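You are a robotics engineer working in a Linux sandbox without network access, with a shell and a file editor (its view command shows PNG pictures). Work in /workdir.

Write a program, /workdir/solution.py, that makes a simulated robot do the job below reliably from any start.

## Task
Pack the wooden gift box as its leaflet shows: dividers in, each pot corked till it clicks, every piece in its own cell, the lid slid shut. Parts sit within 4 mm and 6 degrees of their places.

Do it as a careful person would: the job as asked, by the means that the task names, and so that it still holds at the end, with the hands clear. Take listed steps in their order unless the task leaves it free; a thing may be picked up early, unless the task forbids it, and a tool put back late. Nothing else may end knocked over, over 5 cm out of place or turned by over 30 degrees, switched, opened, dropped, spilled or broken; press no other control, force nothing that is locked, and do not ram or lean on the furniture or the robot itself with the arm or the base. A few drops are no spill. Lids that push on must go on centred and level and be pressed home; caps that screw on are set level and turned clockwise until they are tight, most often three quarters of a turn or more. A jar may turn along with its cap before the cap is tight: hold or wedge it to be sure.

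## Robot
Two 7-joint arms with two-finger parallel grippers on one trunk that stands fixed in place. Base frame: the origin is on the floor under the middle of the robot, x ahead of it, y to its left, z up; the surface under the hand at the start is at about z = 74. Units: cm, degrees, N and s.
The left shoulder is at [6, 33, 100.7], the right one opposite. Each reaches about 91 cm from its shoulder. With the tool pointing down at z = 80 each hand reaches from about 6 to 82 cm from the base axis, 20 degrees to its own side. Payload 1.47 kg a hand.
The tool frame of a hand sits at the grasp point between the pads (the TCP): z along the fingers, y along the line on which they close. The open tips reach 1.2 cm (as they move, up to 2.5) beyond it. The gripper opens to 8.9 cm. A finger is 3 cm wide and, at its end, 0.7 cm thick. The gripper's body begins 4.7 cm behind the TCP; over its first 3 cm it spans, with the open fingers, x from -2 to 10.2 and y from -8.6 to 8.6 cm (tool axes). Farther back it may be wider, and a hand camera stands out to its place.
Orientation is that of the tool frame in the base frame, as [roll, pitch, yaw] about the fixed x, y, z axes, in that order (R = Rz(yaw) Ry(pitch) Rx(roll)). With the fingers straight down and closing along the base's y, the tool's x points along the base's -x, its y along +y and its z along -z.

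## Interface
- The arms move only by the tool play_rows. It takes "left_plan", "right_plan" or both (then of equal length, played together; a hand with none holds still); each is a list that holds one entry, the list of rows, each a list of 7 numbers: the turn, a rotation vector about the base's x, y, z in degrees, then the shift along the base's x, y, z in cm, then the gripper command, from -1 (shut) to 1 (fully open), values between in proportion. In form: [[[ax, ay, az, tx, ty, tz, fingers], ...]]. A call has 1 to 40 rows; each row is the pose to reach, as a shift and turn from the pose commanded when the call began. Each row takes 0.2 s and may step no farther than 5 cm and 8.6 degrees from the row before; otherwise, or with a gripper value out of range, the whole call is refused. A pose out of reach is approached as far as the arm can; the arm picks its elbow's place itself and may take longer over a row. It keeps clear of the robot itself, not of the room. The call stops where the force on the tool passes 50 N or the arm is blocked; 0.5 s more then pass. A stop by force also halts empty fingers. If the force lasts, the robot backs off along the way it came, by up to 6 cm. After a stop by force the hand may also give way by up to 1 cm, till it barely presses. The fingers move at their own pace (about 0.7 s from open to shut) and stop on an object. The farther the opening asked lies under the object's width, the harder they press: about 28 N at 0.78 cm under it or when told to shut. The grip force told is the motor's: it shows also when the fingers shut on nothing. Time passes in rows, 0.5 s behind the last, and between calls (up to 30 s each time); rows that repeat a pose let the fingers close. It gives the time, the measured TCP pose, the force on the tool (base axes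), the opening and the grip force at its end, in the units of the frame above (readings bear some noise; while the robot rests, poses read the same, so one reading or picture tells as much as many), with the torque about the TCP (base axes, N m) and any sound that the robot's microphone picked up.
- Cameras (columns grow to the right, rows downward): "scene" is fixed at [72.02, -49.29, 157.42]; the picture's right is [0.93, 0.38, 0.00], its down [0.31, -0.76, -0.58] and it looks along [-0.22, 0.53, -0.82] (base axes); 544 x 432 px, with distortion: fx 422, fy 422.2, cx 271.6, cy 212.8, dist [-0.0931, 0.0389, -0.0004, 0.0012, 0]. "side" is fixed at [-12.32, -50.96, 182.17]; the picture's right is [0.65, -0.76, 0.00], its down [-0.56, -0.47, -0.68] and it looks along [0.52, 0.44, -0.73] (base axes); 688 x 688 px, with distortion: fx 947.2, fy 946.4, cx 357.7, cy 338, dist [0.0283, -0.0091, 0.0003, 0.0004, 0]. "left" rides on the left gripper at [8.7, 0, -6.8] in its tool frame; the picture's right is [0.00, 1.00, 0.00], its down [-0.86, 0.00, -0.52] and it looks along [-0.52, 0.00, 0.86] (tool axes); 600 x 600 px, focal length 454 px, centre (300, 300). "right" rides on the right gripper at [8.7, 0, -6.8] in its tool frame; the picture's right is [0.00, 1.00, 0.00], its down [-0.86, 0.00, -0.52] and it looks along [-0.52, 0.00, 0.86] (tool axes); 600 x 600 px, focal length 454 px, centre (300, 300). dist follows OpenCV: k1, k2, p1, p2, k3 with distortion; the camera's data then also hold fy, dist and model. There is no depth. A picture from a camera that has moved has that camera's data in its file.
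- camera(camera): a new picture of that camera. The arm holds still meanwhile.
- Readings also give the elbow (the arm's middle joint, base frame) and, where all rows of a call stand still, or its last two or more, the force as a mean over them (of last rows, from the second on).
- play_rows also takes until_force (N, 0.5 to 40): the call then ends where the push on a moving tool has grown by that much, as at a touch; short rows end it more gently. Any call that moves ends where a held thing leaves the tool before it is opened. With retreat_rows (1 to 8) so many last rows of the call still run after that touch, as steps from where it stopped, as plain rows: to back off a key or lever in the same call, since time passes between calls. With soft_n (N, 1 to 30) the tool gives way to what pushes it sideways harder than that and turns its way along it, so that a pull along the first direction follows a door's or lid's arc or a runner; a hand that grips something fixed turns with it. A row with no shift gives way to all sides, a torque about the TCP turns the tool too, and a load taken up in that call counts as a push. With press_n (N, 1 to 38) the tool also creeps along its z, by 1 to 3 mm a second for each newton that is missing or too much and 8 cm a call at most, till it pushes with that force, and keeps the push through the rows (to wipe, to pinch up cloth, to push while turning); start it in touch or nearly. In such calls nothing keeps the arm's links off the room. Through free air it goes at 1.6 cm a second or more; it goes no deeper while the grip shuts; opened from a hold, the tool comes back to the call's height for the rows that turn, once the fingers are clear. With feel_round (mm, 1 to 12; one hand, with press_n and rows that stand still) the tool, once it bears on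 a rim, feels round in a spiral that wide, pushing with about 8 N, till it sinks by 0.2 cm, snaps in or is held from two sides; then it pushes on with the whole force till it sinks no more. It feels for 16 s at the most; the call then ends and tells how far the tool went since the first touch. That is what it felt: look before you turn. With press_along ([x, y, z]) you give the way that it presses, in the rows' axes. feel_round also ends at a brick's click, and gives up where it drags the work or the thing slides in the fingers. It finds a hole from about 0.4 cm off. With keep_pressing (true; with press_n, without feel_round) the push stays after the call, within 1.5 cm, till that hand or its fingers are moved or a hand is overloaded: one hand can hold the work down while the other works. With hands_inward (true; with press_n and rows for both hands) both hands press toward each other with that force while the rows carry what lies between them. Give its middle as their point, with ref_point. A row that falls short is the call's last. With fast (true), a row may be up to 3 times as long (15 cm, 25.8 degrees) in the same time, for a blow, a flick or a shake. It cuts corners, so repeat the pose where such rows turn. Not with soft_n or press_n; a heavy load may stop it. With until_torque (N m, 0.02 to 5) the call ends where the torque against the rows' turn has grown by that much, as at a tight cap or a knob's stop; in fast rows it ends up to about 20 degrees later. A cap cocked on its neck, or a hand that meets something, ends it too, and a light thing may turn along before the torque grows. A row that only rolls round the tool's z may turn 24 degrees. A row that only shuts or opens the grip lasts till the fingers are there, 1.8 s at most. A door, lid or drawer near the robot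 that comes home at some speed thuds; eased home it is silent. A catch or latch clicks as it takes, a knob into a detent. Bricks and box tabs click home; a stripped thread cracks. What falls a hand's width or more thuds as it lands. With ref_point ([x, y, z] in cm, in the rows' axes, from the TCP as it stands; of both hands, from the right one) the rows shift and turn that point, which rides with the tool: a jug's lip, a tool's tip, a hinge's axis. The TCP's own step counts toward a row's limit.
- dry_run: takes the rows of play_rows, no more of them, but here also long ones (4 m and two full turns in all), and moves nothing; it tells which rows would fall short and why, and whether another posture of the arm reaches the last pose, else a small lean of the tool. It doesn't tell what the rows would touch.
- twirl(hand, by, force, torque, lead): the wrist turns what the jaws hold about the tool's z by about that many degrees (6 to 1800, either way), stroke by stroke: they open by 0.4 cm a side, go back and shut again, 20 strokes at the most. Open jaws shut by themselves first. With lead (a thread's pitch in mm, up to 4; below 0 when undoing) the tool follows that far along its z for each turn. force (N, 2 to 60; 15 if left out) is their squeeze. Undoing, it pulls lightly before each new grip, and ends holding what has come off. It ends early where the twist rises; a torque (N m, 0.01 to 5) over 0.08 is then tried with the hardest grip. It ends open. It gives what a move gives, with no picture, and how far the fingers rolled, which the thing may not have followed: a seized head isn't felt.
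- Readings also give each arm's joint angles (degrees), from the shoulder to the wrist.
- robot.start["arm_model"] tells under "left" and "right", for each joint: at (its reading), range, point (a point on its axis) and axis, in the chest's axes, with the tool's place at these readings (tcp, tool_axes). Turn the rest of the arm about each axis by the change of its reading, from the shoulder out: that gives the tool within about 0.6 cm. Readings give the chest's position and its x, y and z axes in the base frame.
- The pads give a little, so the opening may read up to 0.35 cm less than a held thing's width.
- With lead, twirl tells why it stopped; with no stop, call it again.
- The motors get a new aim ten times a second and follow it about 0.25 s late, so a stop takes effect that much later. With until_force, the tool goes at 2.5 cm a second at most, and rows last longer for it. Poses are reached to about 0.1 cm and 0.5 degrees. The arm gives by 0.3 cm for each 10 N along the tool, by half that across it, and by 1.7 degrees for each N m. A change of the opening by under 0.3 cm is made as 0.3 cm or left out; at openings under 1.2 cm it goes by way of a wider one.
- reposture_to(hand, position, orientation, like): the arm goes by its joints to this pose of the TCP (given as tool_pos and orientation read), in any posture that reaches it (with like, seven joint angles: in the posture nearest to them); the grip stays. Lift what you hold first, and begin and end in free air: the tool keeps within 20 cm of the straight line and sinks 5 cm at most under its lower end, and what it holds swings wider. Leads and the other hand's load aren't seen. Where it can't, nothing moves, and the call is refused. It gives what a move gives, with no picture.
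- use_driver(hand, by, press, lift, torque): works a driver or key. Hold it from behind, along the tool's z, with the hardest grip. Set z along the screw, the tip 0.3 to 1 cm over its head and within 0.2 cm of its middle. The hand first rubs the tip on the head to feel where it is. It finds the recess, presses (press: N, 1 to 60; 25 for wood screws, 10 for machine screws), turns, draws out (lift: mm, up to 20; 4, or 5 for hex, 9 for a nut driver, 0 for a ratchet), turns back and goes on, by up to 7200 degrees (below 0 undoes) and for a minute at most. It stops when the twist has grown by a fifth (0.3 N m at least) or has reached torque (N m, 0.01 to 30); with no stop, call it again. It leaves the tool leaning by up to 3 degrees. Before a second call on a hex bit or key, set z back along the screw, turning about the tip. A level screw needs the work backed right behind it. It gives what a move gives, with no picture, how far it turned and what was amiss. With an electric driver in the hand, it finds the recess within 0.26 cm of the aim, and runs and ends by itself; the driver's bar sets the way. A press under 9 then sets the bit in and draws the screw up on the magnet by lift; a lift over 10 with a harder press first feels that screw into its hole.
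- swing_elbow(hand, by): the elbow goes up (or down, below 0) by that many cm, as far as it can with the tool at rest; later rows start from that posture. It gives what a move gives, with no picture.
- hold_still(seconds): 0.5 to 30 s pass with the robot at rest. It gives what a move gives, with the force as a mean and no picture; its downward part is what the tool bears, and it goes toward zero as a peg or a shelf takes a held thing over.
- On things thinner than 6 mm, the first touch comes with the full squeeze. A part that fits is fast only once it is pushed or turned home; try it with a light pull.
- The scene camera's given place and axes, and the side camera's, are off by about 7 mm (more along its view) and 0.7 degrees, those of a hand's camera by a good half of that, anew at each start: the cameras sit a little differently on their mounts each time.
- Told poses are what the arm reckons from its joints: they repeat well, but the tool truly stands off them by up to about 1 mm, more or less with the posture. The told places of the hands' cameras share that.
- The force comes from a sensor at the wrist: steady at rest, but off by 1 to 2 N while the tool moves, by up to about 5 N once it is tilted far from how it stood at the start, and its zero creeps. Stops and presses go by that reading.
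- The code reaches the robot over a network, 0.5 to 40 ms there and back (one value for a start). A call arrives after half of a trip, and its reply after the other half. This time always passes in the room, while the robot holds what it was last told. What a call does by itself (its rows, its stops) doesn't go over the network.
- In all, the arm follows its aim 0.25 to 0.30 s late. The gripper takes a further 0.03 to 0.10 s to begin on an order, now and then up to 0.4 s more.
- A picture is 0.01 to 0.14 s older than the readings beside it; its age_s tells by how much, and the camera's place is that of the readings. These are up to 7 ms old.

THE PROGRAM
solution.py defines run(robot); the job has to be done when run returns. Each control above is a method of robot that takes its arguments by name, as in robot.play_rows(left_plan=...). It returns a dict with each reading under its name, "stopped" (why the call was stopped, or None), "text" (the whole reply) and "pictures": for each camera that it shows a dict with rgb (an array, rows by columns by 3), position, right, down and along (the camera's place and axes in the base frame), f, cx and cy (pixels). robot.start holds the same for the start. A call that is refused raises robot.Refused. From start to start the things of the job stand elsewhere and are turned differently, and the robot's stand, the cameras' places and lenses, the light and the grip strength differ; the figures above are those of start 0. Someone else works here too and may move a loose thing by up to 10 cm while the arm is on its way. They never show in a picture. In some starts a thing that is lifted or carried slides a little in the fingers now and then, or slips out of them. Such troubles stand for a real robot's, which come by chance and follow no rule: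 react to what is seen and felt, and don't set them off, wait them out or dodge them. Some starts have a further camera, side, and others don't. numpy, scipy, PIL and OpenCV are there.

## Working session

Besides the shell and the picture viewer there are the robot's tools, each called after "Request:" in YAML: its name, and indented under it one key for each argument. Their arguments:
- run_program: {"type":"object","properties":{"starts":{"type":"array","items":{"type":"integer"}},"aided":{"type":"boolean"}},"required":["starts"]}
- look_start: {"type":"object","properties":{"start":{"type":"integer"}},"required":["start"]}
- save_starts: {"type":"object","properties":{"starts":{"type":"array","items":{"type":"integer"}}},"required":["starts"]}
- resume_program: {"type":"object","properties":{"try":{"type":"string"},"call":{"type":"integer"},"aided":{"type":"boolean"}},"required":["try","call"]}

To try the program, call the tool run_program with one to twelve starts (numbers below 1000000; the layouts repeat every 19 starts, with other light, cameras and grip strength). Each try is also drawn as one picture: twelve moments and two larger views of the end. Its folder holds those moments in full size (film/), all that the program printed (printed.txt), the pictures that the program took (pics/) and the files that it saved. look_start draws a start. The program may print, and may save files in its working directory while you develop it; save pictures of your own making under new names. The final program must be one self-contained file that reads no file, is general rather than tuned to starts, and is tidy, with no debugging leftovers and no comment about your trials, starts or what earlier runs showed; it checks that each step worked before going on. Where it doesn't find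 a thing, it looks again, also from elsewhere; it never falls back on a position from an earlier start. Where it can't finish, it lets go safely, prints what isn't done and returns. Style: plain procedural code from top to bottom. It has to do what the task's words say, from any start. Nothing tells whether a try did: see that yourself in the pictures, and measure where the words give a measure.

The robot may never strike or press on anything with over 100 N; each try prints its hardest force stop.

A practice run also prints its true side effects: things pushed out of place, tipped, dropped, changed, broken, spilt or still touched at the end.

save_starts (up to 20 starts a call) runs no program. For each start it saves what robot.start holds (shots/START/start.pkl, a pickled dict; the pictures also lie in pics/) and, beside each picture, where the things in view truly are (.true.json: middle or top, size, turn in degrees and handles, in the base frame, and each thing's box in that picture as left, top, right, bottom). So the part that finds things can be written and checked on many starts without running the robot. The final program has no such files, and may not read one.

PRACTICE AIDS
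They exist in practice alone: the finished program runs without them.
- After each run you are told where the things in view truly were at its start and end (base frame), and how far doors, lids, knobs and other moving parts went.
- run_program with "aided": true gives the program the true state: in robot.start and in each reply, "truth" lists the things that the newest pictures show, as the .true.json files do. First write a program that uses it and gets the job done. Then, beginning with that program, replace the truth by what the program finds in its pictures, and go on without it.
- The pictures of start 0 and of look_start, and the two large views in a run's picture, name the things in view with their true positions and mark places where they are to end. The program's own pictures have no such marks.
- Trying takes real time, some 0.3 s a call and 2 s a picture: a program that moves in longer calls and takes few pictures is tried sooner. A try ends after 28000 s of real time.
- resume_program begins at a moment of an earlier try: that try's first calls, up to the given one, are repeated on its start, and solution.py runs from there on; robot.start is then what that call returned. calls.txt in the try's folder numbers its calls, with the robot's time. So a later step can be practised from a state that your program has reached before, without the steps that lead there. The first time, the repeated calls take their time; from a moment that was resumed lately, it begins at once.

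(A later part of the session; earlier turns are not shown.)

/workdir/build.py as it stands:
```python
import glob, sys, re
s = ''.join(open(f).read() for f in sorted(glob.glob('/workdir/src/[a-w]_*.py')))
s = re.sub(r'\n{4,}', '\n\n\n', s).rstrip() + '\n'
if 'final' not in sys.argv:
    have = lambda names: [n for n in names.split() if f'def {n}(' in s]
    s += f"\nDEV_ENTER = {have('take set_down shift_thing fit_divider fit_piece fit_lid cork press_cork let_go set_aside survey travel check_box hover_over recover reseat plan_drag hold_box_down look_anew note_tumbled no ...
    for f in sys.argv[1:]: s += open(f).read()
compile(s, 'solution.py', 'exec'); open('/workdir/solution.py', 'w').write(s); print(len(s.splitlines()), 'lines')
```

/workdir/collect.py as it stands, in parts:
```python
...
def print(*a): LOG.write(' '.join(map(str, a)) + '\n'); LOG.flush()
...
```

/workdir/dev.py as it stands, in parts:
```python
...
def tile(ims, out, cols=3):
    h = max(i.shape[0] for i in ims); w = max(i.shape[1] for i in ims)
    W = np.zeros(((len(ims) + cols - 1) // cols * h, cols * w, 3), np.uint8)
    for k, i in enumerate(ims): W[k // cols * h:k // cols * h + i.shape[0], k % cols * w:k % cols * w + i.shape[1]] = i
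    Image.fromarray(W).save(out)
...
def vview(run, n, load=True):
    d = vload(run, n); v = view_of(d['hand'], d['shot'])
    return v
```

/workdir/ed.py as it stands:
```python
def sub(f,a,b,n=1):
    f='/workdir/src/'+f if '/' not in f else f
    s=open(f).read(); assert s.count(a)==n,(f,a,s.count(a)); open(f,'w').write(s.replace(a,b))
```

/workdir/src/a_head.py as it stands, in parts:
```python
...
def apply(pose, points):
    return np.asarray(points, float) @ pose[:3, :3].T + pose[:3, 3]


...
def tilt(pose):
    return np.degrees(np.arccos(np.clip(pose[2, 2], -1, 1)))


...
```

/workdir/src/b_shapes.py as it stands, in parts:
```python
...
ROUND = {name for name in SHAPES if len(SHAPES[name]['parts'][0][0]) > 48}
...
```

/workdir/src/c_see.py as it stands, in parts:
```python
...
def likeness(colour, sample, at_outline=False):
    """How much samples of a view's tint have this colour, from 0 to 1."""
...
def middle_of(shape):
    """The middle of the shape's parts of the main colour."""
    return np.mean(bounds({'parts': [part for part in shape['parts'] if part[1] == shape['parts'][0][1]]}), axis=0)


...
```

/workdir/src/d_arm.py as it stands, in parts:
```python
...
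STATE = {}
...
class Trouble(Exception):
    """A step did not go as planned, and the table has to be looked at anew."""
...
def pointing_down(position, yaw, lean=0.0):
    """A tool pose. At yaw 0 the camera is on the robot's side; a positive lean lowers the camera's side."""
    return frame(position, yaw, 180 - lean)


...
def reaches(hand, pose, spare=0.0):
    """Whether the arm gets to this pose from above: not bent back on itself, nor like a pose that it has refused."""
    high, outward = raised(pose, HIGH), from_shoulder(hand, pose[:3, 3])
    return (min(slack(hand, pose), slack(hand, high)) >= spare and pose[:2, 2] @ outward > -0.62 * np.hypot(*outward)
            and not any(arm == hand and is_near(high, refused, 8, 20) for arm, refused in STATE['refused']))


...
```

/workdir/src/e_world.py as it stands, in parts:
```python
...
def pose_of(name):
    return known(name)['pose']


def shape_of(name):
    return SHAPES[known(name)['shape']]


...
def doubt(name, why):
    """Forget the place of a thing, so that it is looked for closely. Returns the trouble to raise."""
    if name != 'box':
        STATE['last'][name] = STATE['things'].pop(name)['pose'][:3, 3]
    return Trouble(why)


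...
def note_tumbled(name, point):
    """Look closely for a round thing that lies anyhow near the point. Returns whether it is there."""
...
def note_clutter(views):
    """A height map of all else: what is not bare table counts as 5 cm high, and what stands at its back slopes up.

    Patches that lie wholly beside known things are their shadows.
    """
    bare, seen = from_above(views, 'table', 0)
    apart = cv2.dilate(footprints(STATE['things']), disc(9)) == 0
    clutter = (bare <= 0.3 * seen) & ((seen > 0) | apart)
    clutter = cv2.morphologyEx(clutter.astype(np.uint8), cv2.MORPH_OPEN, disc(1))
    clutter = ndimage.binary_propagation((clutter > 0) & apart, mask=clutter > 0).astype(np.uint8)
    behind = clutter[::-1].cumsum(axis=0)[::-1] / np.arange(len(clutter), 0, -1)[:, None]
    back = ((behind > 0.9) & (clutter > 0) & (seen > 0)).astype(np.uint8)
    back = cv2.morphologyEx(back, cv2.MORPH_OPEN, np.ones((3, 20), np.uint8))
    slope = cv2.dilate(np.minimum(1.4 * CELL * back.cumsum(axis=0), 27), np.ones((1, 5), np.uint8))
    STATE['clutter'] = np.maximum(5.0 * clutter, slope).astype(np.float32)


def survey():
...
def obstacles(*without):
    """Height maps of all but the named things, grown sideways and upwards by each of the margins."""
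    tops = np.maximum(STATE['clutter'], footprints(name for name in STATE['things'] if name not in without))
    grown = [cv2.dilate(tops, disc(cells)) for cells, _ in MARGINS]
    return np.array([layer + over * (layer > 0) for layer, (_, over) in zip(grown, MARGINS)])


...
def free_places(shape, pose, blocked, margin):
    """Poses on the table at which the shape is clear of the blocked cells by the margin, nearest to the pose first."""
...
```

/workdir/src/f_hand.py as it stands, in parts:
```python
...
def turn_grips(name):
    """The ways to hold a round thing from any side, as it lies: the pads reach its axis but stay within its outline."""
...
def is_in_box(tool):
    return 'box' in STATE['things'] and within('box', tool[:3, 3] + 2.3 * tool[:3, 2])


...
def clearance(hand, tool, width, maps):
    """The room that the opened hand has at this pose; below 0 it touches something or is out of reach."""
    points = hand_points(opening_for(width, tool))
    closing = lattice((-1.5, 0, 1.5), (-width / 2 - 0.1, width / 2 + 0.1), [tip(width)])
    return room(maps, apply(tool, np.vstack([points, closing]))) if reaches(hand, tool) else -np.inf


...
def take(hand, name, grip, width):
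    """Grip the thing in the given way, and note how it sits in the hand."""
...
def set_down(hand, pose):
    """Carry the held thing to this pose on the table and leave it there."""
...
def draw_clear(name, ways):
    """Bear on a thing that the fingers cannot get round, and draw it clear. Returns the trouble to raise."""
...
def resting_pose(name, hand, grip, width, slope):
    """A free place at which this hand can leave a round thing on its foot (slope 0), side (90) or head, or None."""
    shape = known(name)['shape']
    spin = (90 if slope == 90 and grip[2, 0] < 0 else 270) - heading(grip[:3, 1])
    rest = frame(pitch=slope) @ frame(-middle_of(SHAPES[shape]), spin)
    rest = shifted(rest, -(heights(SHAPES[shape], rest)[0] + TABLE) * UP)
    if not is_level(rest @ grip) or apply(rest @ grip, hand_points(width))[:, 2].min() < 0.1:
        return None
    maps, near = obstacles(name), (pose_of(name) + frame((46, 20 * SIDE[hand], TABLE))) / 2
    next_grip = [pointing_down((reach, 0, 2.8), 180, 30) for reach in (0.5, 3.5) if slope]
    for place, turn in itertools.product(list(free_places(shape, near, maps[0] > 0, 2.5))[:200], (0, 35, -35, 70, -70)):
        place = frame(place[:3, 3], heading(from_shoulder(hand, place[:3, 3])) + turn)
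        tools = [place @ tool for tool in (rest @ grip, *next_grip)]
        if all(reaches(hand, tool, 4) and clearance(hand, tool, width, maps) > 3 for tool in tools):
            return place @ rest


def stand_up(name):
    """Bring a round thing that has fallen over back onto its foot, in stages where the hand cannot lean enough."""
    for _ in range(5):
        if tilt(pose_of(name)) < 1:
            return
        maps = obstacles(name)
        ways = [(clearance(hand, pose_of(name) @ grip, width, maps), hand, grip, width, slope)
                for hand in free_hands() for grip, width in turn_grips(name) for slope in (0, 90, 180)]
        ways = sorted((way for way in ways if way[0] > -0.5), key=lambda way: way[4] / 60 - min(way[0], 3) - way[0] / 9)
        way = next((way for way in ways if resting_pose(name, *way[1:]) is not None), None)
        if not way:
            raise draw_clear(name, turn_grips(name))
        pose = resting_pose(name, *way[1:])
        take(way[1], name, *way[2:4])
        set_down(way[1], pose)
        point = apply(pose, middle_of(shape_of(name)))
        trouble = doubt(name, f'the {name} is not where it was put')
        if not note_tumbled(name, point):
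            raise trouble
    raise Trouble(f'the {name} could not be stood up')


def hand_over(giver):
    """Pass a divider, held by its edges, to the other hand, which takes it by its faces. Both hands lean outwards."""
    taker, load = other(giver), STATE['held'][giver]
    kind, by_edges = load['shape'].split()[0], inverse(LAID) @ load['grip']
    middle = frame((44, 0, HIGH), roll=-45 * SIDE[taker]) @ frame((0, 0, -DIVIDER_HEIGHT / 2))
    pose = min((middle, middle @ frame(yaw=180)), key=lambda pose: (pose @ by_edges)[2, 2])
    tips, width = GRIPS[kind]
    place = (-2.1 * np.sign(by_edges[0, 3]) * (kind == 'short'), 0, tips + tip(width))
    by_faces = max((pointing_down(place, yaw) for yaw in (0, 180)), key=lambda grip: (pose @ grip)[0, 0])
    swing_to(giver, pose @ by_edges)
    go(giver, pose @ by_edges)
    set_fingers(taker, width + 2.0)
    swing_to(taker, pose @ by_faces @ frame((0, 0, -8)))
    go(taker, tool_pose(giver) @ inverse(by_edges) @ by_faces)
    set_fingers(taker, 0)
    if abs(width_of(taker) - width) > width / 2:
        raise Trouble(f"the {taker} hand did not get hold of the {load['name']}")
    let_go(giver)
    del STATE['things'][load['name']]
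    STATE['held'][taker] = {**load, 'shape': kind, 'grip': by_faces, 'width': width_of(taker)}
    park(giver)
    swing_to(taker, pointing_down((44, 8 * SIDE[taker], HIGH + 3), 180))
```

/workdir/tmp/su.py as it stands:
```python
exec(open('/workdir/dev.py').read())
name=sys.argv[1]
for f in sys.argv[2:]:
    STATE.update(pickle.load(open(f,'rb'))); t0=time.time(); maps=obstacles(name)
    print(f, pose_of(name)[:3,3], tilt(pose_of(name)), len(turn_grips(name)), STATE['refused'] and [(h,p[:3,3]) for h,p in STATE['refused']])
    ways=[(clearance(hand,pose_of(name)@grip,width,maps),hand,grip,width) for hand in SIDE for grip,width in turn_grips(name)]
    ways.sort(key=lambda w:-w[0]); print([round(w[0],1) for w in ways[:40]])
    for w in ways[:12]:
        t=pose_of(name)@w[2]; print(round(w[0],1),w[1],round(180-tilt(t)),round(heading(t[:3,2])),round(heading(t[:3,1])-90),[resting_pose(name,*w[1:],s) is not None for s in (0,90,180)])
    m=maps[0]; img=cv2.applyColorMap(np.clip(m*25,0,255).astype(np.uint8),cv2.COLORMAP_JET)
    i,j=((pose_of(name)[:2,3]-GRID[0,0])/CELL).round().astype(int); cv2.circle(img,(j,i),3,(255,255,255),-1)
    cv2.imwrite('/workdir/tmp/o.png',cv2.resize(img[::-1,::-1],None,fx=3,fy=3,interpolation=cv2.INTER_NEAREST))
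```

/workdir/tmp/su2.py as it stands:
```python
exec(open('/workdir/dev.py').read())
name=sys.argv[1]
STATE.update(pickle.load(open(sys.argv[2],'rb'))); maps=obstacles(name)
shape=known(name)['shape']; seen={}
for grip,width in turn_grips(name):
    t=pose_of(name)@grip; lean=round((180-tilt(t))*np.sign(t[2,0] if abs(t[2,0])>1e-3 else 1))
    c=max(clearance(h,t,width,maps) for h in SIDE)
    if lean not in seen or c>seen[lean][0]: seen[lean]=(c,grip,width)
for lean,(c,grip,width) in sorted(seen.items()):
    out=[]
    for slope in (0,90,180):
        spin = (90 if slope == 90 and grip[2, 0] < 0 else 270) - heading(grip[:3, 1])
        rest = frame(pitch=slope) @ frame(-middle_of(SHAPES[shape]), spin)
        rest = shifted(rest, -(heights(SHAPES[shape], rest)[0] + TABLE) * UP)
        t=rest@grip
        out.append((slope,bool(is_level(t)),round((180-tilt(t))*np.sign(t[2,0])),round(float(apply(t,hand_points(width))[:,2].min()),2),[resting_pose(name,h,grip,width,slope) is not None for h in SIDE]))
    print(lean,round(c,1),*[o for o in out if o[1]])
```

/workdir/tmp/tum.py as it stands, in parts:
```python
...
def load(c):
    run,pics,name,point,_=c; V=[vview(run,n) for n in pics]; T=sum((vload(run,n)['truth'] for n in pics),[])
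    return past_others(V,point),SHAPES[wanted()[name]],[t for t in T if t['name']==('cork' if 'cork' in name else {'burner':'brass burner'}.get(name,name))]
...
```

View /workdir/tmp/o.png

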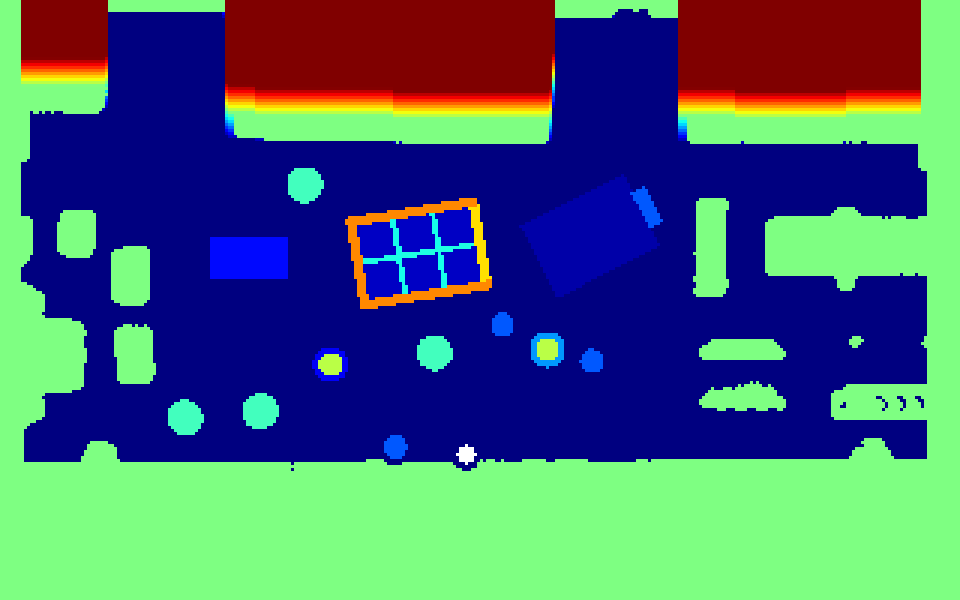

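```bash
cd /workdir && python3 - <<'EOF'
exec(open('ed.py').read())
sub('f_hand.py',"pointing_down((reach, 0, 2.8), 180, 30)","pointing_down((reach, 0, 3.1), 180, 30)")
sub('e_world.py','''    STATE['clutter'] = np.maximum(5.0 * clutter, slope).astype(np.float32)
''','''    STATE['clutter'] = np.maximum(5.0 * clutter, slope).astype(np.float32)
    STATE['clutter'][:np.argmax((clutter == 0).mean(axis=1) > 0.4) + 1] = 0.01
''')
sub('e_world.py','''    Patches that lie wholly beside known things are their shadows.
''','''    Patches that lie wholly beside known things are their shadows. Before the table's edge there is room for the
    hands, but none to put things.
''')
EOF
python3 build.py >/dev/null; sed -i "s/^shape=known/STATE['clutter'][:np.argmax((STATE['clutter']==0).mean(axis=1)>0.4)+1]=0.01; maps=obstacles(name)\nshape=known/" tmp/su2.py; python3 tmp/su2.py "cork 4" runs/016_start17/s084.pkl;python3 tmp/su2.py "cork 3" runs/016_start0/s053.pkl; grep -n -E "TROUBLE|TUMBLED|INJ|seek_flat" runs/016_start5/log.txt | cut -c1-170 | head -20; cat tmp/seek.py; cat src/c_see.py | sed -n 1,140p
```

```text
-60 -0.3 (90, True, 30, 0.23, [False, True]) (180, True, -60, -3.78, [False, False])
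-45 -0.1 (90, True, 45, 0.21, [False, False]) (180, True, -45, -0.92, [False, False])
-30 1.0 (90, True, 60, 0.21, [False, False]) (180, True, -30, 0.2, [False, True])
-15 4.0 (180, True, -15, 0.22, [False, True])
0 4.0 (180, True, 0, 0.23, [False, True])
15 5.0 (180, True, 15, 0.22, [False, True])
30 5.0 (90, True, -60, -3.76, [False, False]) (180, True, 30, 0.2, [False, True])
45 2.0 (90, True, -45, -0.9, [False, False]) (180, True, 45, 0.19, [False, False])
60 -0.0 (90, True, -30, 0.23, [False, False]) (180, True, 60, 0.19, [False, False])
-60 -0.2 (90, True, 30, 0.23, [True, True]) (180, True, -60, -3.78, [False, False])
-45 -0.1 (90, True, 45, 0.21, [True, True]) (180, True, -45, -0.92, [False, False])
-30 2.0 (90, True, 60, 0.21, [False, True]) (180, True, -30, 0.2, [True, True])
-15 3.0 (180, True, -15, 0.22, [True, True])
0 1.0 (180, True, 0, 0.23, [True, True])
15 3.0 (180, True, 15, 0.22, [True, True])
30 4.0 (90, True, -60, -3.76, [False, False]) (180, True, 30, 0.2, [True, True])
45 4.0 (90, True, -45, -0.9, [False, False]) (180, True, 45, 0.19, [True, True])
60 2.0 (90, True, -30, 0.23, [False, True]) (180, True, 60, 0.19, [False, True])
185: 203.0       INJECT long divider row 8 [61.50 5.89 83.68 y-19.4 t0.3]
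188: 208.4       TROUBLE the long divider slipped out of the fingers
220: 240.1     seek_flat . long divider
246: 276.0       TUMBLED at [66.55 14.08 76.15] score 0.15 tilt 120 c [67.68 14.64 76.91] true short divider 0 err [1.18 4.14 0.81]
272: 314.5     seek_flat . long divider
298: 344.4       TUMBLED at [66.55 14.08 76.15] score 0.14 tilt 121 c [68.22 14.8  76.31] true short divider 0 err [1.72 4.3  0.21]
324: 381.6     seek_flat . long divider
350: 413.6       TUMBLED at [66.55 14.08 76.15] score 0.15 tilt 121 c [68.24 14.79 76.2 ] true short divider 0 err [1.74 4.29 0.1 ]
391: 451.4     seek_flat . long divider
404: 469.9       TUMBLED at [60.    4.8  76.65] score 0.47 tilt 107 c [59.52  6.45 75.66] true long divider 18 err [ 0.02  0.05 -0.04]
418: 494.2       TUMBLED at [66.55 14.08 76.15] score 0.15 tilt 119 c [68.2  14.85 76.44] true short divider 0 err [1.7  4.35 0.34]
444: 530.8     seek_flat . long divider
470: 562.4       TUMBLED at [66.55 14.08 76.15] score 0.14 tilt 121 c [68.21 14.79 76.25] true short divider 0 err [1.71 4.29 0.15]
496: 600.0     seek_flat . long divider
522: 632.0       TUMBLED at [66.55 14.08 76.15] score 0.13 tilt 120 c [67.71 14.67 76.82] true short divider 0 err [1.21 4.17 0.72]
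563: 670.0     seek_flat . long divider
576: 688.1       TUMBLED at [60.4  4.4 77.9] score 0.23 tilt 100 c [59.41  5.97 76.99] true long divider 18 err [-0.09 -0.43  1.29]
590: 714.1       TUMBLED at [66.55 14.08 76.15] score 0.14 tilt 120 c [68.2  14.63 76.92] true short divider 0 err [1.7  4.13 0.82]
616: 754.3     seek_flat . long divider
642: 785.7       TUMBLED at [66.55 14.08 76.15] score 0.14 tilt 121 c [68.22 14.79 76.3 ] true short divider 0 err [1.72 4.29 0.2 ]
exec(open('/workdir/dev.py').read())
import re
for run in sys.argv[1:]:
    L=open(f'/workdir/runs/{run}/log.txt').read().splitlines(); name=None; pics=[]
    for l in L:
        if 'seek_flat .' in l: name=l.split('seek_flat . ')[1]; pics=[]
        elif 'THINGS' in l or 'note_tumbled' in l: name=None
        elif name and ' pic ' in l:
            pics.append(int(l.split()[2]))
            if len(pics)==4:
                vs=[vview(run,n) for n in pics]; d=vload(run,pics[0]); hand=d['hand']
                p=vs[0]['tool'][:3,3].copy(); a=from_shoulder(hand,p); p[:2]+=2*a/np.linalg.norm(a); p[2]=76
                shape='lid' if name=='lid' else wanted()[name]+' flat'; t0=time.time()
                near=past_others(vs,p); out=[]
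                for pose,s in fits_near(near,name,shape,p):
                    c=apply(pose,middle_of(SHAPES[shape])); t=min([t for n in pics for t in vload(run,n)['truth']],key=lambda t:np.linalg.norm(t['centre']-c))
                    out.append(f"{s:.2f} t{tilt(pose):.0f} {t['name'][:9]} {np.linalg.norm(t['centre']-c):.2f}")
                    if s>0.6 and name!='lid':
                        ways=[pose @ frame((0, 0, 0.15)) @ turn @ frame((0, 0, -0.15)) for turn in (frame(), frame(roll=180))]
                        out.append(' '.join(f"up{(w@LAID)[2,2]:.1f}:{notch_contrast(near,wanted()[name],w@LAID):.2f}" for w in ways)); break
                print(run,pics[0],name[:8],p[:2].round(),'|',' | '.join(out),f'{time.time()-t0:.0f}s',flush=True); pics=[]

# ---------------------------------------------------------------- pictures

def ramp(value, width):
    return np.clip(value / width + 0.5, 0, 1)


def likeness(colour, sample, at_outline=False):
    """How much samples of a view's tint have this colour, from 0 to 1."""
    red, blue, light = sample[..., 0], sample[..., 1], sample[..., 2]
    if colour == 'table':
        return ramp(0.13 - abs(red), 0.06) * ramp(0.17 - abs(blue + 0.1), 0.06) * ramp(light + 0.8 - 2 * blue, 0.2)
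    if colour == 'matches':
        return ramp(red - 0.15, 0.1)
    if colour == 'plug':
        return likeness('cork', sample, at_outline) * ramp(light + 0.55, 0.7)
    hue, half, *least = COLOURS[colour]
    saturation, off = np.hypot(red, blue), abs(wrap(np.degrees(np.arctan2(blue, red)) - hue))
    like = ramp(half + at_outline * 25 * (0.8 - saturation).clip(0, 0.3) - off, 10)
    like *= ramp(saturation - least[at_outline], 0.14)
    if colour == 'cream':
        return like * ramp(0.62 - saturation, 0.1) * ramp(light + 0.1, 0.3)
    return like * ramp(0.66 - saturation, 0.08) if colour == 'ply' else like


def log_colour(rgb):
    return np.log(cv2.GaussianBlur(rgb.astype(np.float32), (0, 0), 0.9) + 6)


def table_colour(pictures):
    """The lit table is the bluer half of all that is neither dark nor strongly coloured."""
    pixels = np.vstack([log_colour(picture['rgb'])[:380:4, ::4].reshape(-1, 3) for picture in pictures])
    blueness = pixels[:, 2] - pixels[:, 0]
    pixels = pixels[(pixels[:, 1] > np.percentile(pixels[:, 1], 60) - 0.3) & (blueness > 0.05)]
    blueness = pixels[:, 2] - pixels[:, 0]
    return np.median(pixels[blueness >= np.median(blueness)], axis=0)


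def make_view(picture, tool, width, lens):
    """A picture with its tint against the table and the camera's true pose."""
    camera = np.eye(4)
    camera[:3] = np.c_[picture['right'], picture['down'], picture['along'], picture['position']]
    log = log_colour(picture['rgb']) - lens['table']
    tint = np.dstack([log[..., 0] - log[..., 1], log[..., 2] - log[..., 1], log[..., 1], np.ones_like(log[..., 1])])
    return {'rgb': cv2.GaussianBlur(picture['rgb'].astype(np.float32), (0, 0), 0.7), 'tint': tint,
            'camera': camera @ lens['mount'], 'focal': picture['f'], 'tool': tool, 'width': width,
            'centre': np.array([picture['cx'], picture['cy']]) - 0.5}


def project(view, points):
    local = (points - view['camera'][:3, 3]) @ view['camera'][:3, :3]
    return local[..., :2] / np.maximum(local[..., 2:], 0.5) * view['focal'] + view['centre']


def sample(image, uv):
    flat = uv.reshape(-1, uv.shape[-2], 2).astype(np.float32)
    return cv2.remap(image, flat, None, cv2.INTER_LINEAR).reshape(*uv.shape[:-1], -1)


def blank(view, points, margin=4):
    """Mark as unseen what lies behind the convex body round these points."""
    hull = cv2.convexHull(project(view, points).round().astype(np.int32))
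    cv2.fillConvexPoly(view['tint'], hull, (0, 0, 0, 0))
    cv2.polylines(view['tint'], [hull], True, (0, 0, 0, 0), 2 * margin)


def blank_shape(view, shape, pose, margin=5):
    for points, _ in shape['parts']:
        blank(view, apply(pose, points), margin)


def blank_front(view, points, place):
    """Mark as unseen what lies behind that part of a convex body which is on the camera's side of the place."""
    ahead = (points - place)[:, :2] @ (view['camera'][:3, 3] - place)[:2]
    front, back = points[ahead > 0], points[ahead <= 0]
    if len(front) and points[:, 2].max() > place[2] - 0.5:
        share = ahead[ahead > 0, None] / (ahead[ahead > 0, None] - ahead[ahead <= 0])
        cuts = front[:, None] + share[..., None] * (back - front[:, None])
        blank(view, np.vstack([front, cuts.reshape(-1, 3)]), 2)


def blank_fingers(view, margin):
    reach, half = tip(view['width']), view['width'] / 2
    for side in (1, -1):
        for xs, ys, zs in (((-1.5, 1.5), (0, 0.65), (0, -3.8)), ((-1.3, 1.3), (0, 1.25), (-1.5, -5.2)),
                           ((-1.6, 1.6), (0.3, 1.9), (-3.2, -5.2)), ((-1.6, 1.6), (0.3, 4.0), (-4.4, -7))):
            blank(view, apply(view['tool'], block(xs, side * (half + np.array(ys)), reach + np.array(zs))), margin)


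def silhouette(view, shape, pose):
    """For each part: points on its outline (in the shape's axes), their outward normals in the picture, its colour."""
    found, covers, side = [], [], (view['camera'] - pose)[:3, 3] @ pose[:3, 2]
    for points, colour in sorted(shape['parts'], key=lambda part: -side * part[0][:, 2].max()):
        uv = project(view, apply(pose, points))
        corner = cv2.convexHull(uv.astype(np.float32), returnPoints=False)[:, 0]
        sides = uv[np.roll(corner, -1)] - uv[corner]
        lengths = np.linalg.norm(sides, axis=1) + 1e-9
        normals = sides[:, ::-1] * [1, -1] / lengths[:, None]
        count = int(np.clip(lengths.sum() / 5, 12, 120))
        along = (np.arange(count) + 0.5) / count * lengths.sum()
        k = np.searchsorted(np.cumsum(lengths), along)
        rest = ((np.cumsum(lengths)[k] - along) / lengths[k])[:, None]
        spots = points[corner[k]] * rest + points[np.roll(corner, -1)[k]] * (1 - rest)
        free = np.ones(count, bool)
        for cover_normals, cover_offsets in covers:
            free &= (project(view, apply(pose, spots)) @ cover_normals.T - cover_offsets).max(axis=1) > 2
        covers.append((normals, (uv[corner] * normals).sum(axis=1)))
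        if free.any():
            found.append((spots[free], normals[k][free], colour))
    return found


def edge_points(view, shape, pose):
    """Points with normals on the silhouette and on those further edges that hide what lies behind them."""
    found = [(spots, normals) for spots, normals, _ in silhouette(view, shape, pose)]
    eye = apply(inverse(pose), view['camera'][:3, 3])
    for start, end, open_side in shape['edges']:
        if (eye - start) @ open_side < 0.25 * (eye[2] - start[2]) or not any(open_side):
            ends = project(view, apply(pose, [start, end]))
            length = np.linalg.norm(ends[1] - ends[0]) + 1e-9
            spots = np.linspace(start, end, int(np.clip(length / 6, 4, 24)))
            found.append((spots, np.tile((ends[1] - ends[0])[::-1] * [1, -1] / length, (len(spots), 1))))
    return np.vstack([f[0] for f in found]), np.vstack([f[1] for f in found])


def agreement(views, shape, pose, steps, gap):
    """For each step from the pose: how far the parts' colours end on their outlines, from 0 to 1."""
    turns = Rotation.from_rotvec(steps[:, :3], degrees=True).as_matrix() @ pose[:3, :3]
    total, seen, count = np.zeros(len(steps)), np.zeros(len(steps)), 1e-9
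    for view in views:
        for spots, normals, colour in silhouette(view, shape, pose):
            depth = (apply(pose, spots) - view['camera'][:3, 3]) @ view['camera'][:3, 2]
            reach = np.maximum(2.0, gap * view['focal'] / np.maximum(depth, 5))[:, None]
            uv = project(view, spots @ turns.transpose(0, 2, 1) + (pose[:3, 3] + steps[:, 3:])[:, None])
            inner, outer = sample(view['tint'], uv - reach * normals), sample(view['tint'], uv + reach * normals)
            shown = (inner[..., 3] > 0.99) & (outer[..., 3] > 0.99)
            total += ((likeness(colour, inner, True) - likeness(colour, outer, True)) * shown).sum(axis=1)
            seen += shown.sum(axis=1)
            count += len(spots) / len(views)
    return total / np.maximum(seen + 0.03 * count, 0.3 * count)
```

```bash
cd /workdir && sed -n 140,382p src/c_see.py | grep -v "^$" | sed -n '/^def from_above/,$p'; sed -n 391,404p runs/016_start5/log.txt | grep pic; sed -n 220,246p runs/016_start5/log.txt | grep pic | tr '\n' ' '; cat dev.py
```

```text
def from_above(views, colour, height):
    """On the grid at this height over the table: the sum of the views' likeness to the colour, and their number."""
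    points = np.dstack([GRID, np.full(GRID.shape[:2], TABLE + height)])
    total, count = np.zeros((2, *GRID.shape[:2]), np.float32)
    for view in views:
        tint = sample(view['tint'], project(view, points))
        total += likeness(colour, tint) * (tint[..., 3] > 0.99)
        count += tint[..., 3] > 0.99
    return total, count
def stencil(shape, colour, yaw, band):
    """A filter that answers to the parts of this colour: a band inside their footprint less a band outside."""
    size = int((max(np.hypot(p[:, 0], p[:, 1]).max() for p, _ in shape['parts']) + 2 * band) / CELL) + 1
    inside = np.zeros((2 * size + 1, 2 * size + 1), np.uint8)
    for points in (p for p, part_colour in shape['parts'] if part_colour == colour):
        corners = (apply(frame(yaw=yaw), points)[:, 1::-1] / CELL + size) * 16
        cv2.fillConvexPoly(inside, cv2.convexHull(corners.round().astype(np.int32)), 1, shift=4)
    inner = (inside > 0) & (ndimage.distance_transform_edt(inside) * CELL <= band)
    outer = (inside == 0) & (ndimage.distance_transform_edt(1 - inside) * CELL <= band + CELL)
    return (inner / inner.sum() - outer / outer.sum()).astype(np.float32)
def candidates(views, name, count, lift=0.0):
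    """Rough poses, so far over the table, of the places that look most like this shape from above, with their merit."""
    shape = SHAPES[name]
    colour, height, band = PLAN_LOOK.get(name, (shape['parts'][0][1], 1.2, 1.5))
    total, seen = from_above(views, colour, height + lift)
    like = total / np.maximum(seen, 1)
    yaws = [0] if name in ROUND else np.arange(0, 360 if name == 'rack' else 180, 6)
    answers = np.array([cv2.filter2D(like, -1, stencil(shape, colour, yaw, band), borderType=cv2.BORDER_CONSTANT)
                        for yaw in yaws])
    best = answers.max(axis=0)
    peaks = np.argwhere((best == ndimage.maximum_filter(best, 9)) & (best > 0.12))
    peaks = sorted(map(tuple, peaks), key=lambda at: -best[at])[:count]
    return [(frame((*GRID[at], TABLE + lift), yaws[answers[:, at[0], at[1]].argmax()]), best[at]) for at in peaks]
def best_views(views, shape, pose, count=4):
    """The views that show most of the shape, from close by and from above."""
    points = apply(pose, np.vstack([p[::max(1, len(p) // 12)] for p, _ in shape['parts']]))
    def worth(view):
        shown = (sample(view['tint'], project(view, points))[:, 3] > 0.99).mean()
        away = view['camera'][:3, 3] - pose[:3, 3]
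        return shown ** 2 * away[2] ** 2 / np.linalg.norm(away) ** 2.5
    return sorted(views, key=worth)[-count:]
def judge(views, shape, pose, freedom):
    """Fit in all views, then score each on its own, as they differ a little; the worst is left out."""
    pose, _ = fit(views, shape, pose, freedom)
    scores = sorted(fit([view], shape, pose, on_table(0.3))[1] for view in views)
    return pose, np.mean(scores[len(scores) > 2:])
def find(views, name, count=3, known=()):
    """The fits of the upright shape at its candidate places and known ones, as (pose, score), the best first."""
    shape, found = SHAPES[name], []
    flipped = {'box': [frame(yaw=180)], 'rack': [frame(yaw=180)], 'lid': [frame((-1.66, 0, 0), 180)]}.get(name, [])
    for rough in [pose for pose, _ in candidates(views, name, count)] + list(known):
        near = best_views(views, shape, rough)
        for flip in [frame(), *flipped]:
            found.append(judge(near, shape, rough @ flip, on_table(1.2, 0 if name in ROUND else 6)))
    return sorted(found, key=lambda f: -f[1])
def blobs(views, colour, count):
    """The places, up to the height of the box, where the views agree on a small ball of this colour."""
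    levels, ball = np.arange(0.8, 10, 1.2), disc(3).astype(np.float32)
    layers = [from_above(views, colour, height) for height in levels]
    like = np.array([cv2.filter2D(total / (seen + 0.5), -1, ball / ball.sum()) for total, seen in layers])
    like -= 0.7 * np.array([cv2.blur(layer, (23, 23)) for layer in like])
    peaks = np.argwhere((like == ndimage.maximum_filter(like, (15, 11, 11))) & (like > 0.1))
    peaks = sorted(map(tuple, peaks), key=lambda at: -like[at])[:count]
    return [np.array([*GRID[at[1:]], TABLE + levels[at[0]]]) for at in peaks]
def middle_of(shape):
    """The middle of the shape's parts of the main colour."""
    return np.mean(bounds({'parts': [part for part in shape['parts'] if part[1] == shape['parts'][0][1]]}), axis=0)
def axis_turns():
    """Turns that point a round thing's axis in all directions, the level ones more finely."""
    return [frame(yaw=yaw, pitch=pitch) for pitch, count in ((0, 1), (30, 8), (60, 12), (94, 18), (120, 12), (150, 8), (180, 1))
            for yaw in np.linspace(0, 360, count, endpoint=False)]
def fit_tumbled(views, shape, point, turns):
    """The best pose of a shape that lies near the point, turned about like one of the turns, and its score."""
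    middle = middle_of(shape)
    shape = {'parts': [(points - middle, colour) for points, colour in shape['parts']],
             'edges': [(start - middle, end - middle, open_side) for start, end, open_side in shape['edges']]}
    across, found = np.linspace(-1.6, 1.6, 7), []
    def polished(pose):
        pose, met = refine(views, shape, pose, np.diag([5, 5, 5, 0.5, 0.5, 0.5]))
        score = (agreement(views, shape, pose, np.zeros((1, 6)), 0.15)[0] + met) / 2
        return pose, score + min(0, heights(shape, pose)[0] + 0.2) / 2
    for pose in (shifted(turn, point) for turn in turns):
        steps = lattice([0], [0], [0], across, across, [-heights(shape, pose)[0], -1, 0, 1, 2])
        steps = steps[steps[:, 5] >= steps[0, 5]]
        pose = nudged(pose, steps[agreement(views, shape, pose, steps, 0.4).argmax()])
        found.append(polished(search(views, shape, pose, np.eye(6)[3:] * 0.5)))
    for pose, _ in sorted(found, key=lambda entry: -entry[1])[:6]:
        turning = np.c_[pose[:3, :3].T, np.zeros((3, 3))] * 10
        found += [polished(pose), polished(search(views, shape, search(views, shape, pose, turning), np.eye(6)[3:] * 0.5))]
    pose, score = max(found, key=lambda entry: entry[1])
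    return pose @ frame(-middle), score
def settled(shape, pose):
    """The measured pose of a round thing, on the table and on one of its ends if it nearly is."""
    slope, middle = tilt(pose), middle_of(shape)
    if min(slope, 180 - slope) < 12:
        slope = 180 * round(slope / 180)
    pose = frame(apply(pose, middle), heading(pose[:3, 2]), slope) @ frame(-middle)
    gap = heights(shape, pose)[0]
    return shifted(pose, -gap * UP) if gap < 0.4 else pose
def raised_candidates(views, name, count):
    """The best rough poses of a flat thing at any height up to the top of the box, apart from each other."""
    found = [entry for lift in np.arange(0, 8, 1.25) for entry in candidates(views, name, count, lift)]
    poses = [pose for pose, _ in sorted(found, key=lambda entry: -entry[1])]
    return [pose for k, pose in enumerate(poses) if all(distance(pose, better) > 5 for better in poses[:k])][:count]
def levelled(shape, pose):
    """The measured pose of a flat thing, level on the table if it nearly is."""
    level, corners = frame((*pose[:2, 3], TABLE), heading(pose[:3, 0])), SHAPES[shape]['parts'][0][0]
    return level if np.linalg.norm(apply(pose, corners) - apply(level, corners), axis=1).max() < 0.38 else pose
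def notch_contrast(views, kind, upright):
    """How much the places of the notches differ from the wood beside them, if the divider has this upright pose."""
    def contrast(view, along):
        spots = [project(view, apply(upright, NOTCHES[kind] + (along + aside, 0, 0))) for aside in (0, -0.6, 0.6)]
        notch, before, after = (sample(view['tint'], uv) for uv in spots)
        shown = np.minimum(before[:, 3], after[:, 3]) > 0.99
        return (shown * np.linalg.norm(notch - (before + after) / 2, axis=1)).mean()
    return sum(max(contrast(view, along) for along in np.linspace(-0.3, 0.3, 7)) for view in views)
 460.3       pic 82 right
 463.5       pic 83 right
 466.6       pic 84 right
 469.9       pic 85 right
 249.3       pic 34 right  252.5       pic 35 right  255.6       pic 36 right  258.9       pic 37 right  266.4       pic 38 left  269.6       pic 39 left  272.7       pic 40 left  276.0       pic 41 left import glob, pickle, sys, time
from PIL import Image
for _f in sorted(glob.glob('/workdir/src/[a-w]_*.py')): exec(compile(open(_f).read(), _f, 'exec'))
np.set_printoptions(precision=2, suppress=True, linewidth=170)
STATE['refused'] = []
RUNS = sorted(glob.glob('/workdir/runs/007*') + glob.glob('/workdir/runs/008*'))
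def raw(run, h, n):
    d = pickle.load(open(f'{run}/{h[0].upper()}{n}.pkl', 'rb')); r = d['read']; o = r[h + '_orientation']
    return d['pic'], frame(r[h + '_tool_pos'], o[2], o[1], o[0]), r[h + '_grip_width'], d['truth']
def tpose(t): return frame((*t['centre'][:2], t['foot_top_z'][0]), t.get('yaw', 0))
def overlay(view, items, scale=1, crop=None):
    im = (255 * (view['rgb'] / 220).clip(0, 1) ** .7).astype(np.uint8); im[view['tint'][..., 3] < .5] //= 2
    im = cv2.resize(im, None, fx=scale, fy=scale, interpolation=cv2.INTER_CUBIC)
    for shape, pose, *c in items:
        s, n = edge_points(view, shape, pose)
        for p in (project(view, apply(pose, s)) + .5) * scale - .5:
            if abs(p).max() < 5000: cv2.circle(im, (int(p[0] * 16), int(p[1] * 16)), 16, c[0] if c else (0, 255, 255), -1, cv2.LINE_AA, 4)
    return im
def tile(ims, out, cols=3):
    h = max(i.shape[0] for i in ims); w = max(i.shape[1] for i in ims)
    W = np.zeros(((len(ims) + cols - 1) // cols * h, cols * w, 3), np.uint8)
    for k, i in enumerate(ims): W[k // cols * h:k // cols * h + i.shape[0], k % cols * w:k % cols * w + i.shape[1]] = i
    Image.fromarray(W).save(out)
def vload(run, n):
    d = pickle.load(open(f'/workdir/runs/{run}/v{n:03d}.pkl', 'rb')); p, tool, w = d['shot']
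    d['shot'] = ({**p, 'rgb': cv2.imdecode(p['rgb'], 1)}, tool, w); STATE.update({'held': {}, **d['state']}); return d
def vview(run, n, load=True):
    d = vload(run, n); v = view_of(d['hand'], d['shot'])
    return v
```

```bash
cd /workdir && cat > tmp/v4.py <<'EOF'
exec(open('/workdir/dev.py').read())
run=sys.argv[1]; ims=[]
for n in sys.argv[2:]:
    v=vview(run,int(n)); im=(255*(v['rgb']/220).clip(0,1)**.7).astype(np.uint8)
    lk=(likeness('ply',v['tint'])*255).astype(np.uint8)
    ims.append(np.vstack([cv2.resize(im[:480],None,fx=.5,fy=.5,interpolation=cv2.INTER_AREA),cv2.resize(np.dstack([lk]*3)[:480],None,fx=.5,fy=.5,interpolation=cv2.INTER_AREA)]))
tile(ims,'/workdir/tmp/o.png',4)
EOF
python3 tmp/v4.py 016_start5 34 35 36 37
```

```text
(no output)
```

View /workdir/tmp/o.png

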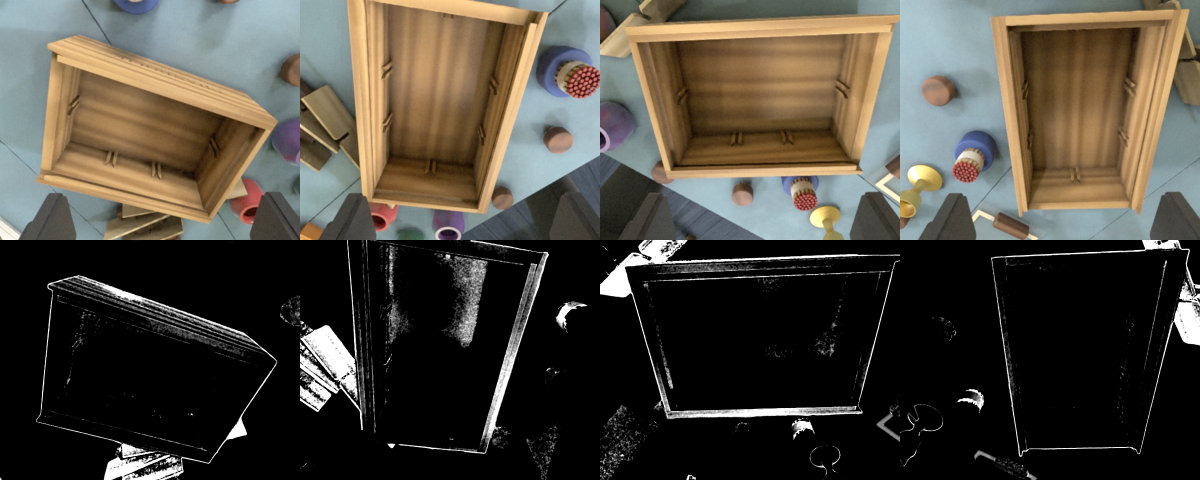

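```bash
cd /workdir && python3 - <<'EOF'
exec(open('ed.py').read())
sub('f_hand.py','''    for place, turn in itertools.product(list(free_places(shape, near, maps[0] > 0, 2.5))[:200], (0, 35, -35, 70, -70)):
''','''    places = list(free_places(shape, near, maps[0] > 0, 2.5))[:400]
    for least, place, turn in itertools.product((3, 1), places, (0, 35, -35, 70, -70)):
''')
sub('f_hand.py',"if all(reaches(hand, tool, 4) and clearance(hand, tool, width, maps) > 3 for tool in tools):","if all(reaches(hand, tool, 3) and clearance(hand, tool, width, maps) > least for tool in tools):")
s=open('src/f_hand.py').read()
a=s.index('def stand_up(name):'); b=s.index('def hand_over(giver):')
new='''def plan_turn(name):
    """The hand, grip, width and resting pose that bring a fallen round thing nearest to its foot, or None."""
    maps, least = obstacles(name), -0.3 if is_in_box(pose_of(name) @ pointing_down((0, 0, 2), 0)) else -0.02
    ways = [(clearance(hand, pose_of(name) @ grip, width, maps), hand, grip, width)
            for hand in free_hands() for grip, width in turn_grips(name)]
    by_lean = {(hand, width, *grip[2, :3].round(2)): (clear, hand, grip, width)
               for clear, hand, grip, width in sorted(ways, key=lambda way: way[0]) if clear > least}
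    ways = [(*way, slope) for way in by_lean.values() for slope in (0, 90, 180)]
    for _, hand, grip, width, slope in sorted(ways, key=lambda way: way[4] / 60 - min(way[0], 3) - way[0] / 9):
        pose = resting_pose(name, hand, grip, width, slope)
        if pose is not None:
            return hand, grip, width, pose


def stand_up(name):
    """Bring a round thing that has fallen over back onto its foot, in stages where the hand cannot lean enough."""
    for _ in range(5):
        if tilt(pose_of(name)) < 1:
            return
        plan = plan_turn(name)
        if not plan:
            raise draw_clear(name, turn_grips(name))
        hand, grip, width, pose = plan
        take(hand, name, grip, width)
        set_down(hand, pose)
        point = apply(pose, middle_of(shape_of(name)))
        trouble = doubt(name, f'the {name} is not where it was put')
        if not note_tumbled(name, point):
            raise trouble
    raise Trouble(f'the {name} could not be stood up')


'''
open('src/f_hand.py','w').write(s[:a]+new+s[b:])
EOF
cat > tmp/su3.py <<'EOF'
exec(open('/workdir/dev.py').read())
for f in sys.argv[1:]:
    STATE.update(pickle.load(open(f,'rb')))
    STATE['clutter'][:np.argmax((STATE['clutter']==0).mean(axis=1)>0.4)+1]=0.01
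    for name in [n for n,t in STATE['things'].items() if t['shape'] in ROUND and tilt(t['pose'])>1]:
        out=[f[-22:],name]; t0=time.time()
        for k in range(5):
            out.append(f'{pose_of(name)[:3,3].round()} t{tilt(pose_of(name)):.0f}')
            if tilt(pose_of(name))<1: break
            p=plan_turn(name)
            if not p: out.append('NONE'); break
            t=pose_of(name)@p[1]; out.append(f'{p[0][0]} lean {(180-tilt(t))*np.sign(t[2,0]):.0f} c{clearance(p[0],t,p[2],obstacles(name)):.1f} ->')
            STATE['things'][name]['pose']=p[3]
        print(*out,f'{time.time()-t0:.0f}s')
EOF
python3 tmp/su3.py runs/016_start17/s084.pkl runs/016_start17/s116.pkl runs/016_start0/s053.pkl runs/012*/s*.pkl
```

```text
s/016_start17/s084.pkl cork 4 [41. 26. 76.] t180 r lean 30 c5.0 -> [45. -8. 76.] t180 r lean -30 c5.0 -> [48. -4. 75.] t90 r lean 60 c4.0 -> [ 46. -10.  74.] t0 1s
s/016_start17/s116.pkl cork 4 [39. 24. 76.] t180 r lean -30 c2.0 -> [48. -4. 75.] t90 r lean 60 c4.0 -> [ 46. -10.  74.] t0 1s
ns/016_start0/s053.pkl cork 3 [35.  2. 76.] t180 l lean -30 c2.0 -> [41. -5. 75.] t90 l lean 60 c4.0 -> [42.  5. 74.] t0 1s
s/012_start14/s077.pkl burner [56. -5. 76.] t99 r lean 39 c5.0 -> [52. -6. 76.] t90 r lean -30 c4.0 -> [ 50. -11.  74.] t0 0s
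s/012_start15/s042.pkl cork 4 [47.  7. 76.] t180 r lean 60 c0.9 -> [ 53. -13.  75.] t90 r lean -30 c5.0 -> [ 54. -16.  74.] t0 1s
s/012_start15/s056.pkl cork 4 [47.  7. 76.] t180 r lean -30 c1.0 -> [ 53. -10.  75.] t90 r lean 60 c5.0 -> [ 51. -14.  74.] t0 1s
s/012_start15/s080.pkl cork 3 [51. -3. 74.] t29 NONE 0s
s/012_start15/s115.pkl cork 3 [41. 16. 79.] t87 NONE 0s
s/012_start15/s140.pkl burner [ 50. -27.  76.] t99 l lean 36 c5.0 -> [43.  3. 76.] t90 l lean 47 c5.0 -> [43. 10. 74.] t0 1s
s/012_start16/s187.pkl cork 4 [ 55. -10.  76.] t180 r lean 60 c5.0 -> [ 47. -14.  75.] t90 r lean -30 c5.0 -> [ 46. -18.  74.] t0 0s
```

```bash
cd /workdir && grep -n -E "TROUBLE|TUMBLED.*cork|INJ|take .* cork|VERD" runs/012_start15/log.txt | cut -c1-150 | tail -26; python3 tmp/su.py "cork 3" runs/012_start15/s080.pkl | sed 's/np.float64//g' | head -5 | cut -c1-200;  python3 tmp/su.py "cork 3" runs/012_start15/s115.pkl | sed 's/np.float64//g' | head -5 | cut -c1-200
```

```text
1555: 373.7     take right cork 4 [1.57 -0.42 -0.89 y-15.0 t45.0] 2.74
1595: 435.7       TUMBLED at [ 57.6  -19.2   75.37] score 0.79 tilt 92 c [ 57.58 -18.83  75.34] true cork 94 err [ 0.08  0.07 -0.06]
1607: 435.7     take right cork 4 [-1.71 0.00 2.72 y-180.0 t60.0] 2.74
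1639: 483.2       TUMBLED at [ 54.4  -17.6   75.04] score 0.93 tilt 1 c [ 54.39 -17.5   74.91] true cork 0 err [ 0.09 -0.   -0.09]
1642: 483.2     take left cork 3 [-0.00 0.00 3.13 y0.0 t0.0] 2.74
1662: 502.6         INJECT cork 3 row 15 [44.16 8.74 81.00 y83.4 t0.0]
1665: 509.3         TROUBLE the cork 3 slipped out of the fingers
1710: 557.3       TUMBLED at [51.2 -3.6 76. ] score 0.52 tilt 29 c [51.08 -3.65 75.22] true cork 94 err [-0.02  0.05 -0.18]
1723: 557.3     take left cork 3 [-1.65 -0.44 2.72 y-165.0 t60.0] 2.74
1731: 572.4       TROUBLE the fingers met something on the way down to the cork 3
1776: 619.5       TUMBLED at [51.2 -3.6 76. ] score 0.51 tilt 2 c [51.25 -3.82 74.95] true cork 94 err [ 0.15 -0.12 -0.45]
1790: 619.5     take left cork 1 [-0.00 -0.00 3.13 y50.0 t0.0] 2.74
1865: 683.2     take right cork 3 [0.00 0.00 3.13 y-150.0 t0.0] 2.74
1905: 722.0     TROUBLE the cork does not sit in the green pot
1952: 779.2       TUMBLED at [40.8 16.4 79.6] score 0.75 tilt 87 c [40.44 16.19 79.21] true cork 88 err [-0.06 -0.01  0.01]
1967: 779.2     take right cork 3 [-1.71 0.00 2.72 y-180.0 t60.0] 2.74
2000: 830.5       TUMBLED at [49.6  -1.6  75.04] score 0.94 tilt 1 c [49.92 -0.95 74.91] true cork 0 err [ 0.02  0.05 -0.09]
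2003: 830.5     take right cork 3 [-0.00 -0.00 3.13 y10.0 t0.0] 2.74
2093: 903.6       INJECT burner row 7 [48.29 -23.55 83.68 y10.4 t0.0]
2096: 908.3       TROUBLE the burner slipped out of the fingers
2348:1124.7     TROUBLE the burner could not be stood up
2450:1218.4     take right cork 4 [0.00 0.00 3.13 y-100.0 t0.0] 2.74
2514:1279.7       INJECT yellow pot row 7 [54.29 9.26 83.68 y20.5 t0.0]
2517:1284.3       TROUBLE the yellow pot slipped out of the fingers
2669:1451.4     take left cork 2 [0.00 -0.00 3.13 y-190.0 t0.0] 2.74
2830:1614.9 VERDICT ok worst 0.23
runs/012_start15/s080.pkl [50.94 -3.16 74.49] 29.475328113349388 90 []
[(-0.0), (-0.0), (-0.0), (-0.0), (-0.0), (-0.0), (-0.0), (-0.0), (-0.0), (-0.0), (-0.0), (-0.0), (-0.0), (-0.0), (-0.0), (-0.0), (-0.0), (-0.0), (-0.0), (-0.0), (-0.0), (-0.0), (-0.0), (-0.0), (-0.0),
-0.0 left 32 -49 -241 [True, True, False]
-0.0 right 32 -49 -241 [True, True, False]
-0.0 left 18 -37 -241 [True, False, False]
runs/012_start15/s115.pkl [41.42 15.86 79.16] 87.13944394008635 54 []
[(-0.0), (-0.0), (-0.0), (-0.0), (-0.0), (-0.0), (-0.0), (-0.0), (-0.0), (-0.0), (-0.0), (-0.0), (-0.0), (-0.0), (-0.0), (-0.0), (-0.0), (-0.0), (-0.0), (-0.0), (-0.0), (-0.0), (-0.0), (-0.0), (-0.0),
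-0.0 right 57 -19 -199 [True, True, False]
-0.0 right 42 -19 -199 [False, True, False]
-0.0 right 58 -27 -198 [True, True, False]
```

```bash
cd /workdir && sed -i 's/pointing_down((0, 0, 2), 0)) else -0.02/pointing_down((0, 0, 2), 0)) else -0.06/' src/f_hand.py && python3 tmp/su3.py runs/012_start15/s080.pkl runs/012_start15/s115.pkl runs/016_start0/s053.pkl; python3 build.py; cat sm.sh
```

```text
s/012_start15/s080.pkl cork 3 [51. -3. 74.] t29 l lean 32 c-0.0 -> [48.  3. 74.] t0 0s
s/012_start15/s115.pkl cork 3 [41. 16. 79.] t87 r lean 57 c-0.0 -> [43. -3. 74.] t0 0s
ns/016_start0/s053.pkl cork 3 [35.  2. 76.] t180 l lean -30 c2.0 -> [41. -5. 75.] t90 l lean 60 c4.0 -> [42.  5. 74.] t0 1s
2039 lines
#!/bin/bash
# sm.sh RUNPREFIX [regex]  short summary of events
for d in $(ls -d /workdir/runs/$1* | sort -V); do echo "== $(basename $d) $(grep -h VERDICT $d/log.txt | sed 's/.*VERDICT//' | cut -c1-110)"; grep -E "${2:-INJECT|TROUBLE|TUMBLED|Error}" $d/log.txt | grep -v 'slipped out' | sed -e 's/  */ /g' -e 's/\[ /[/g' | cut -c1-150; done
```

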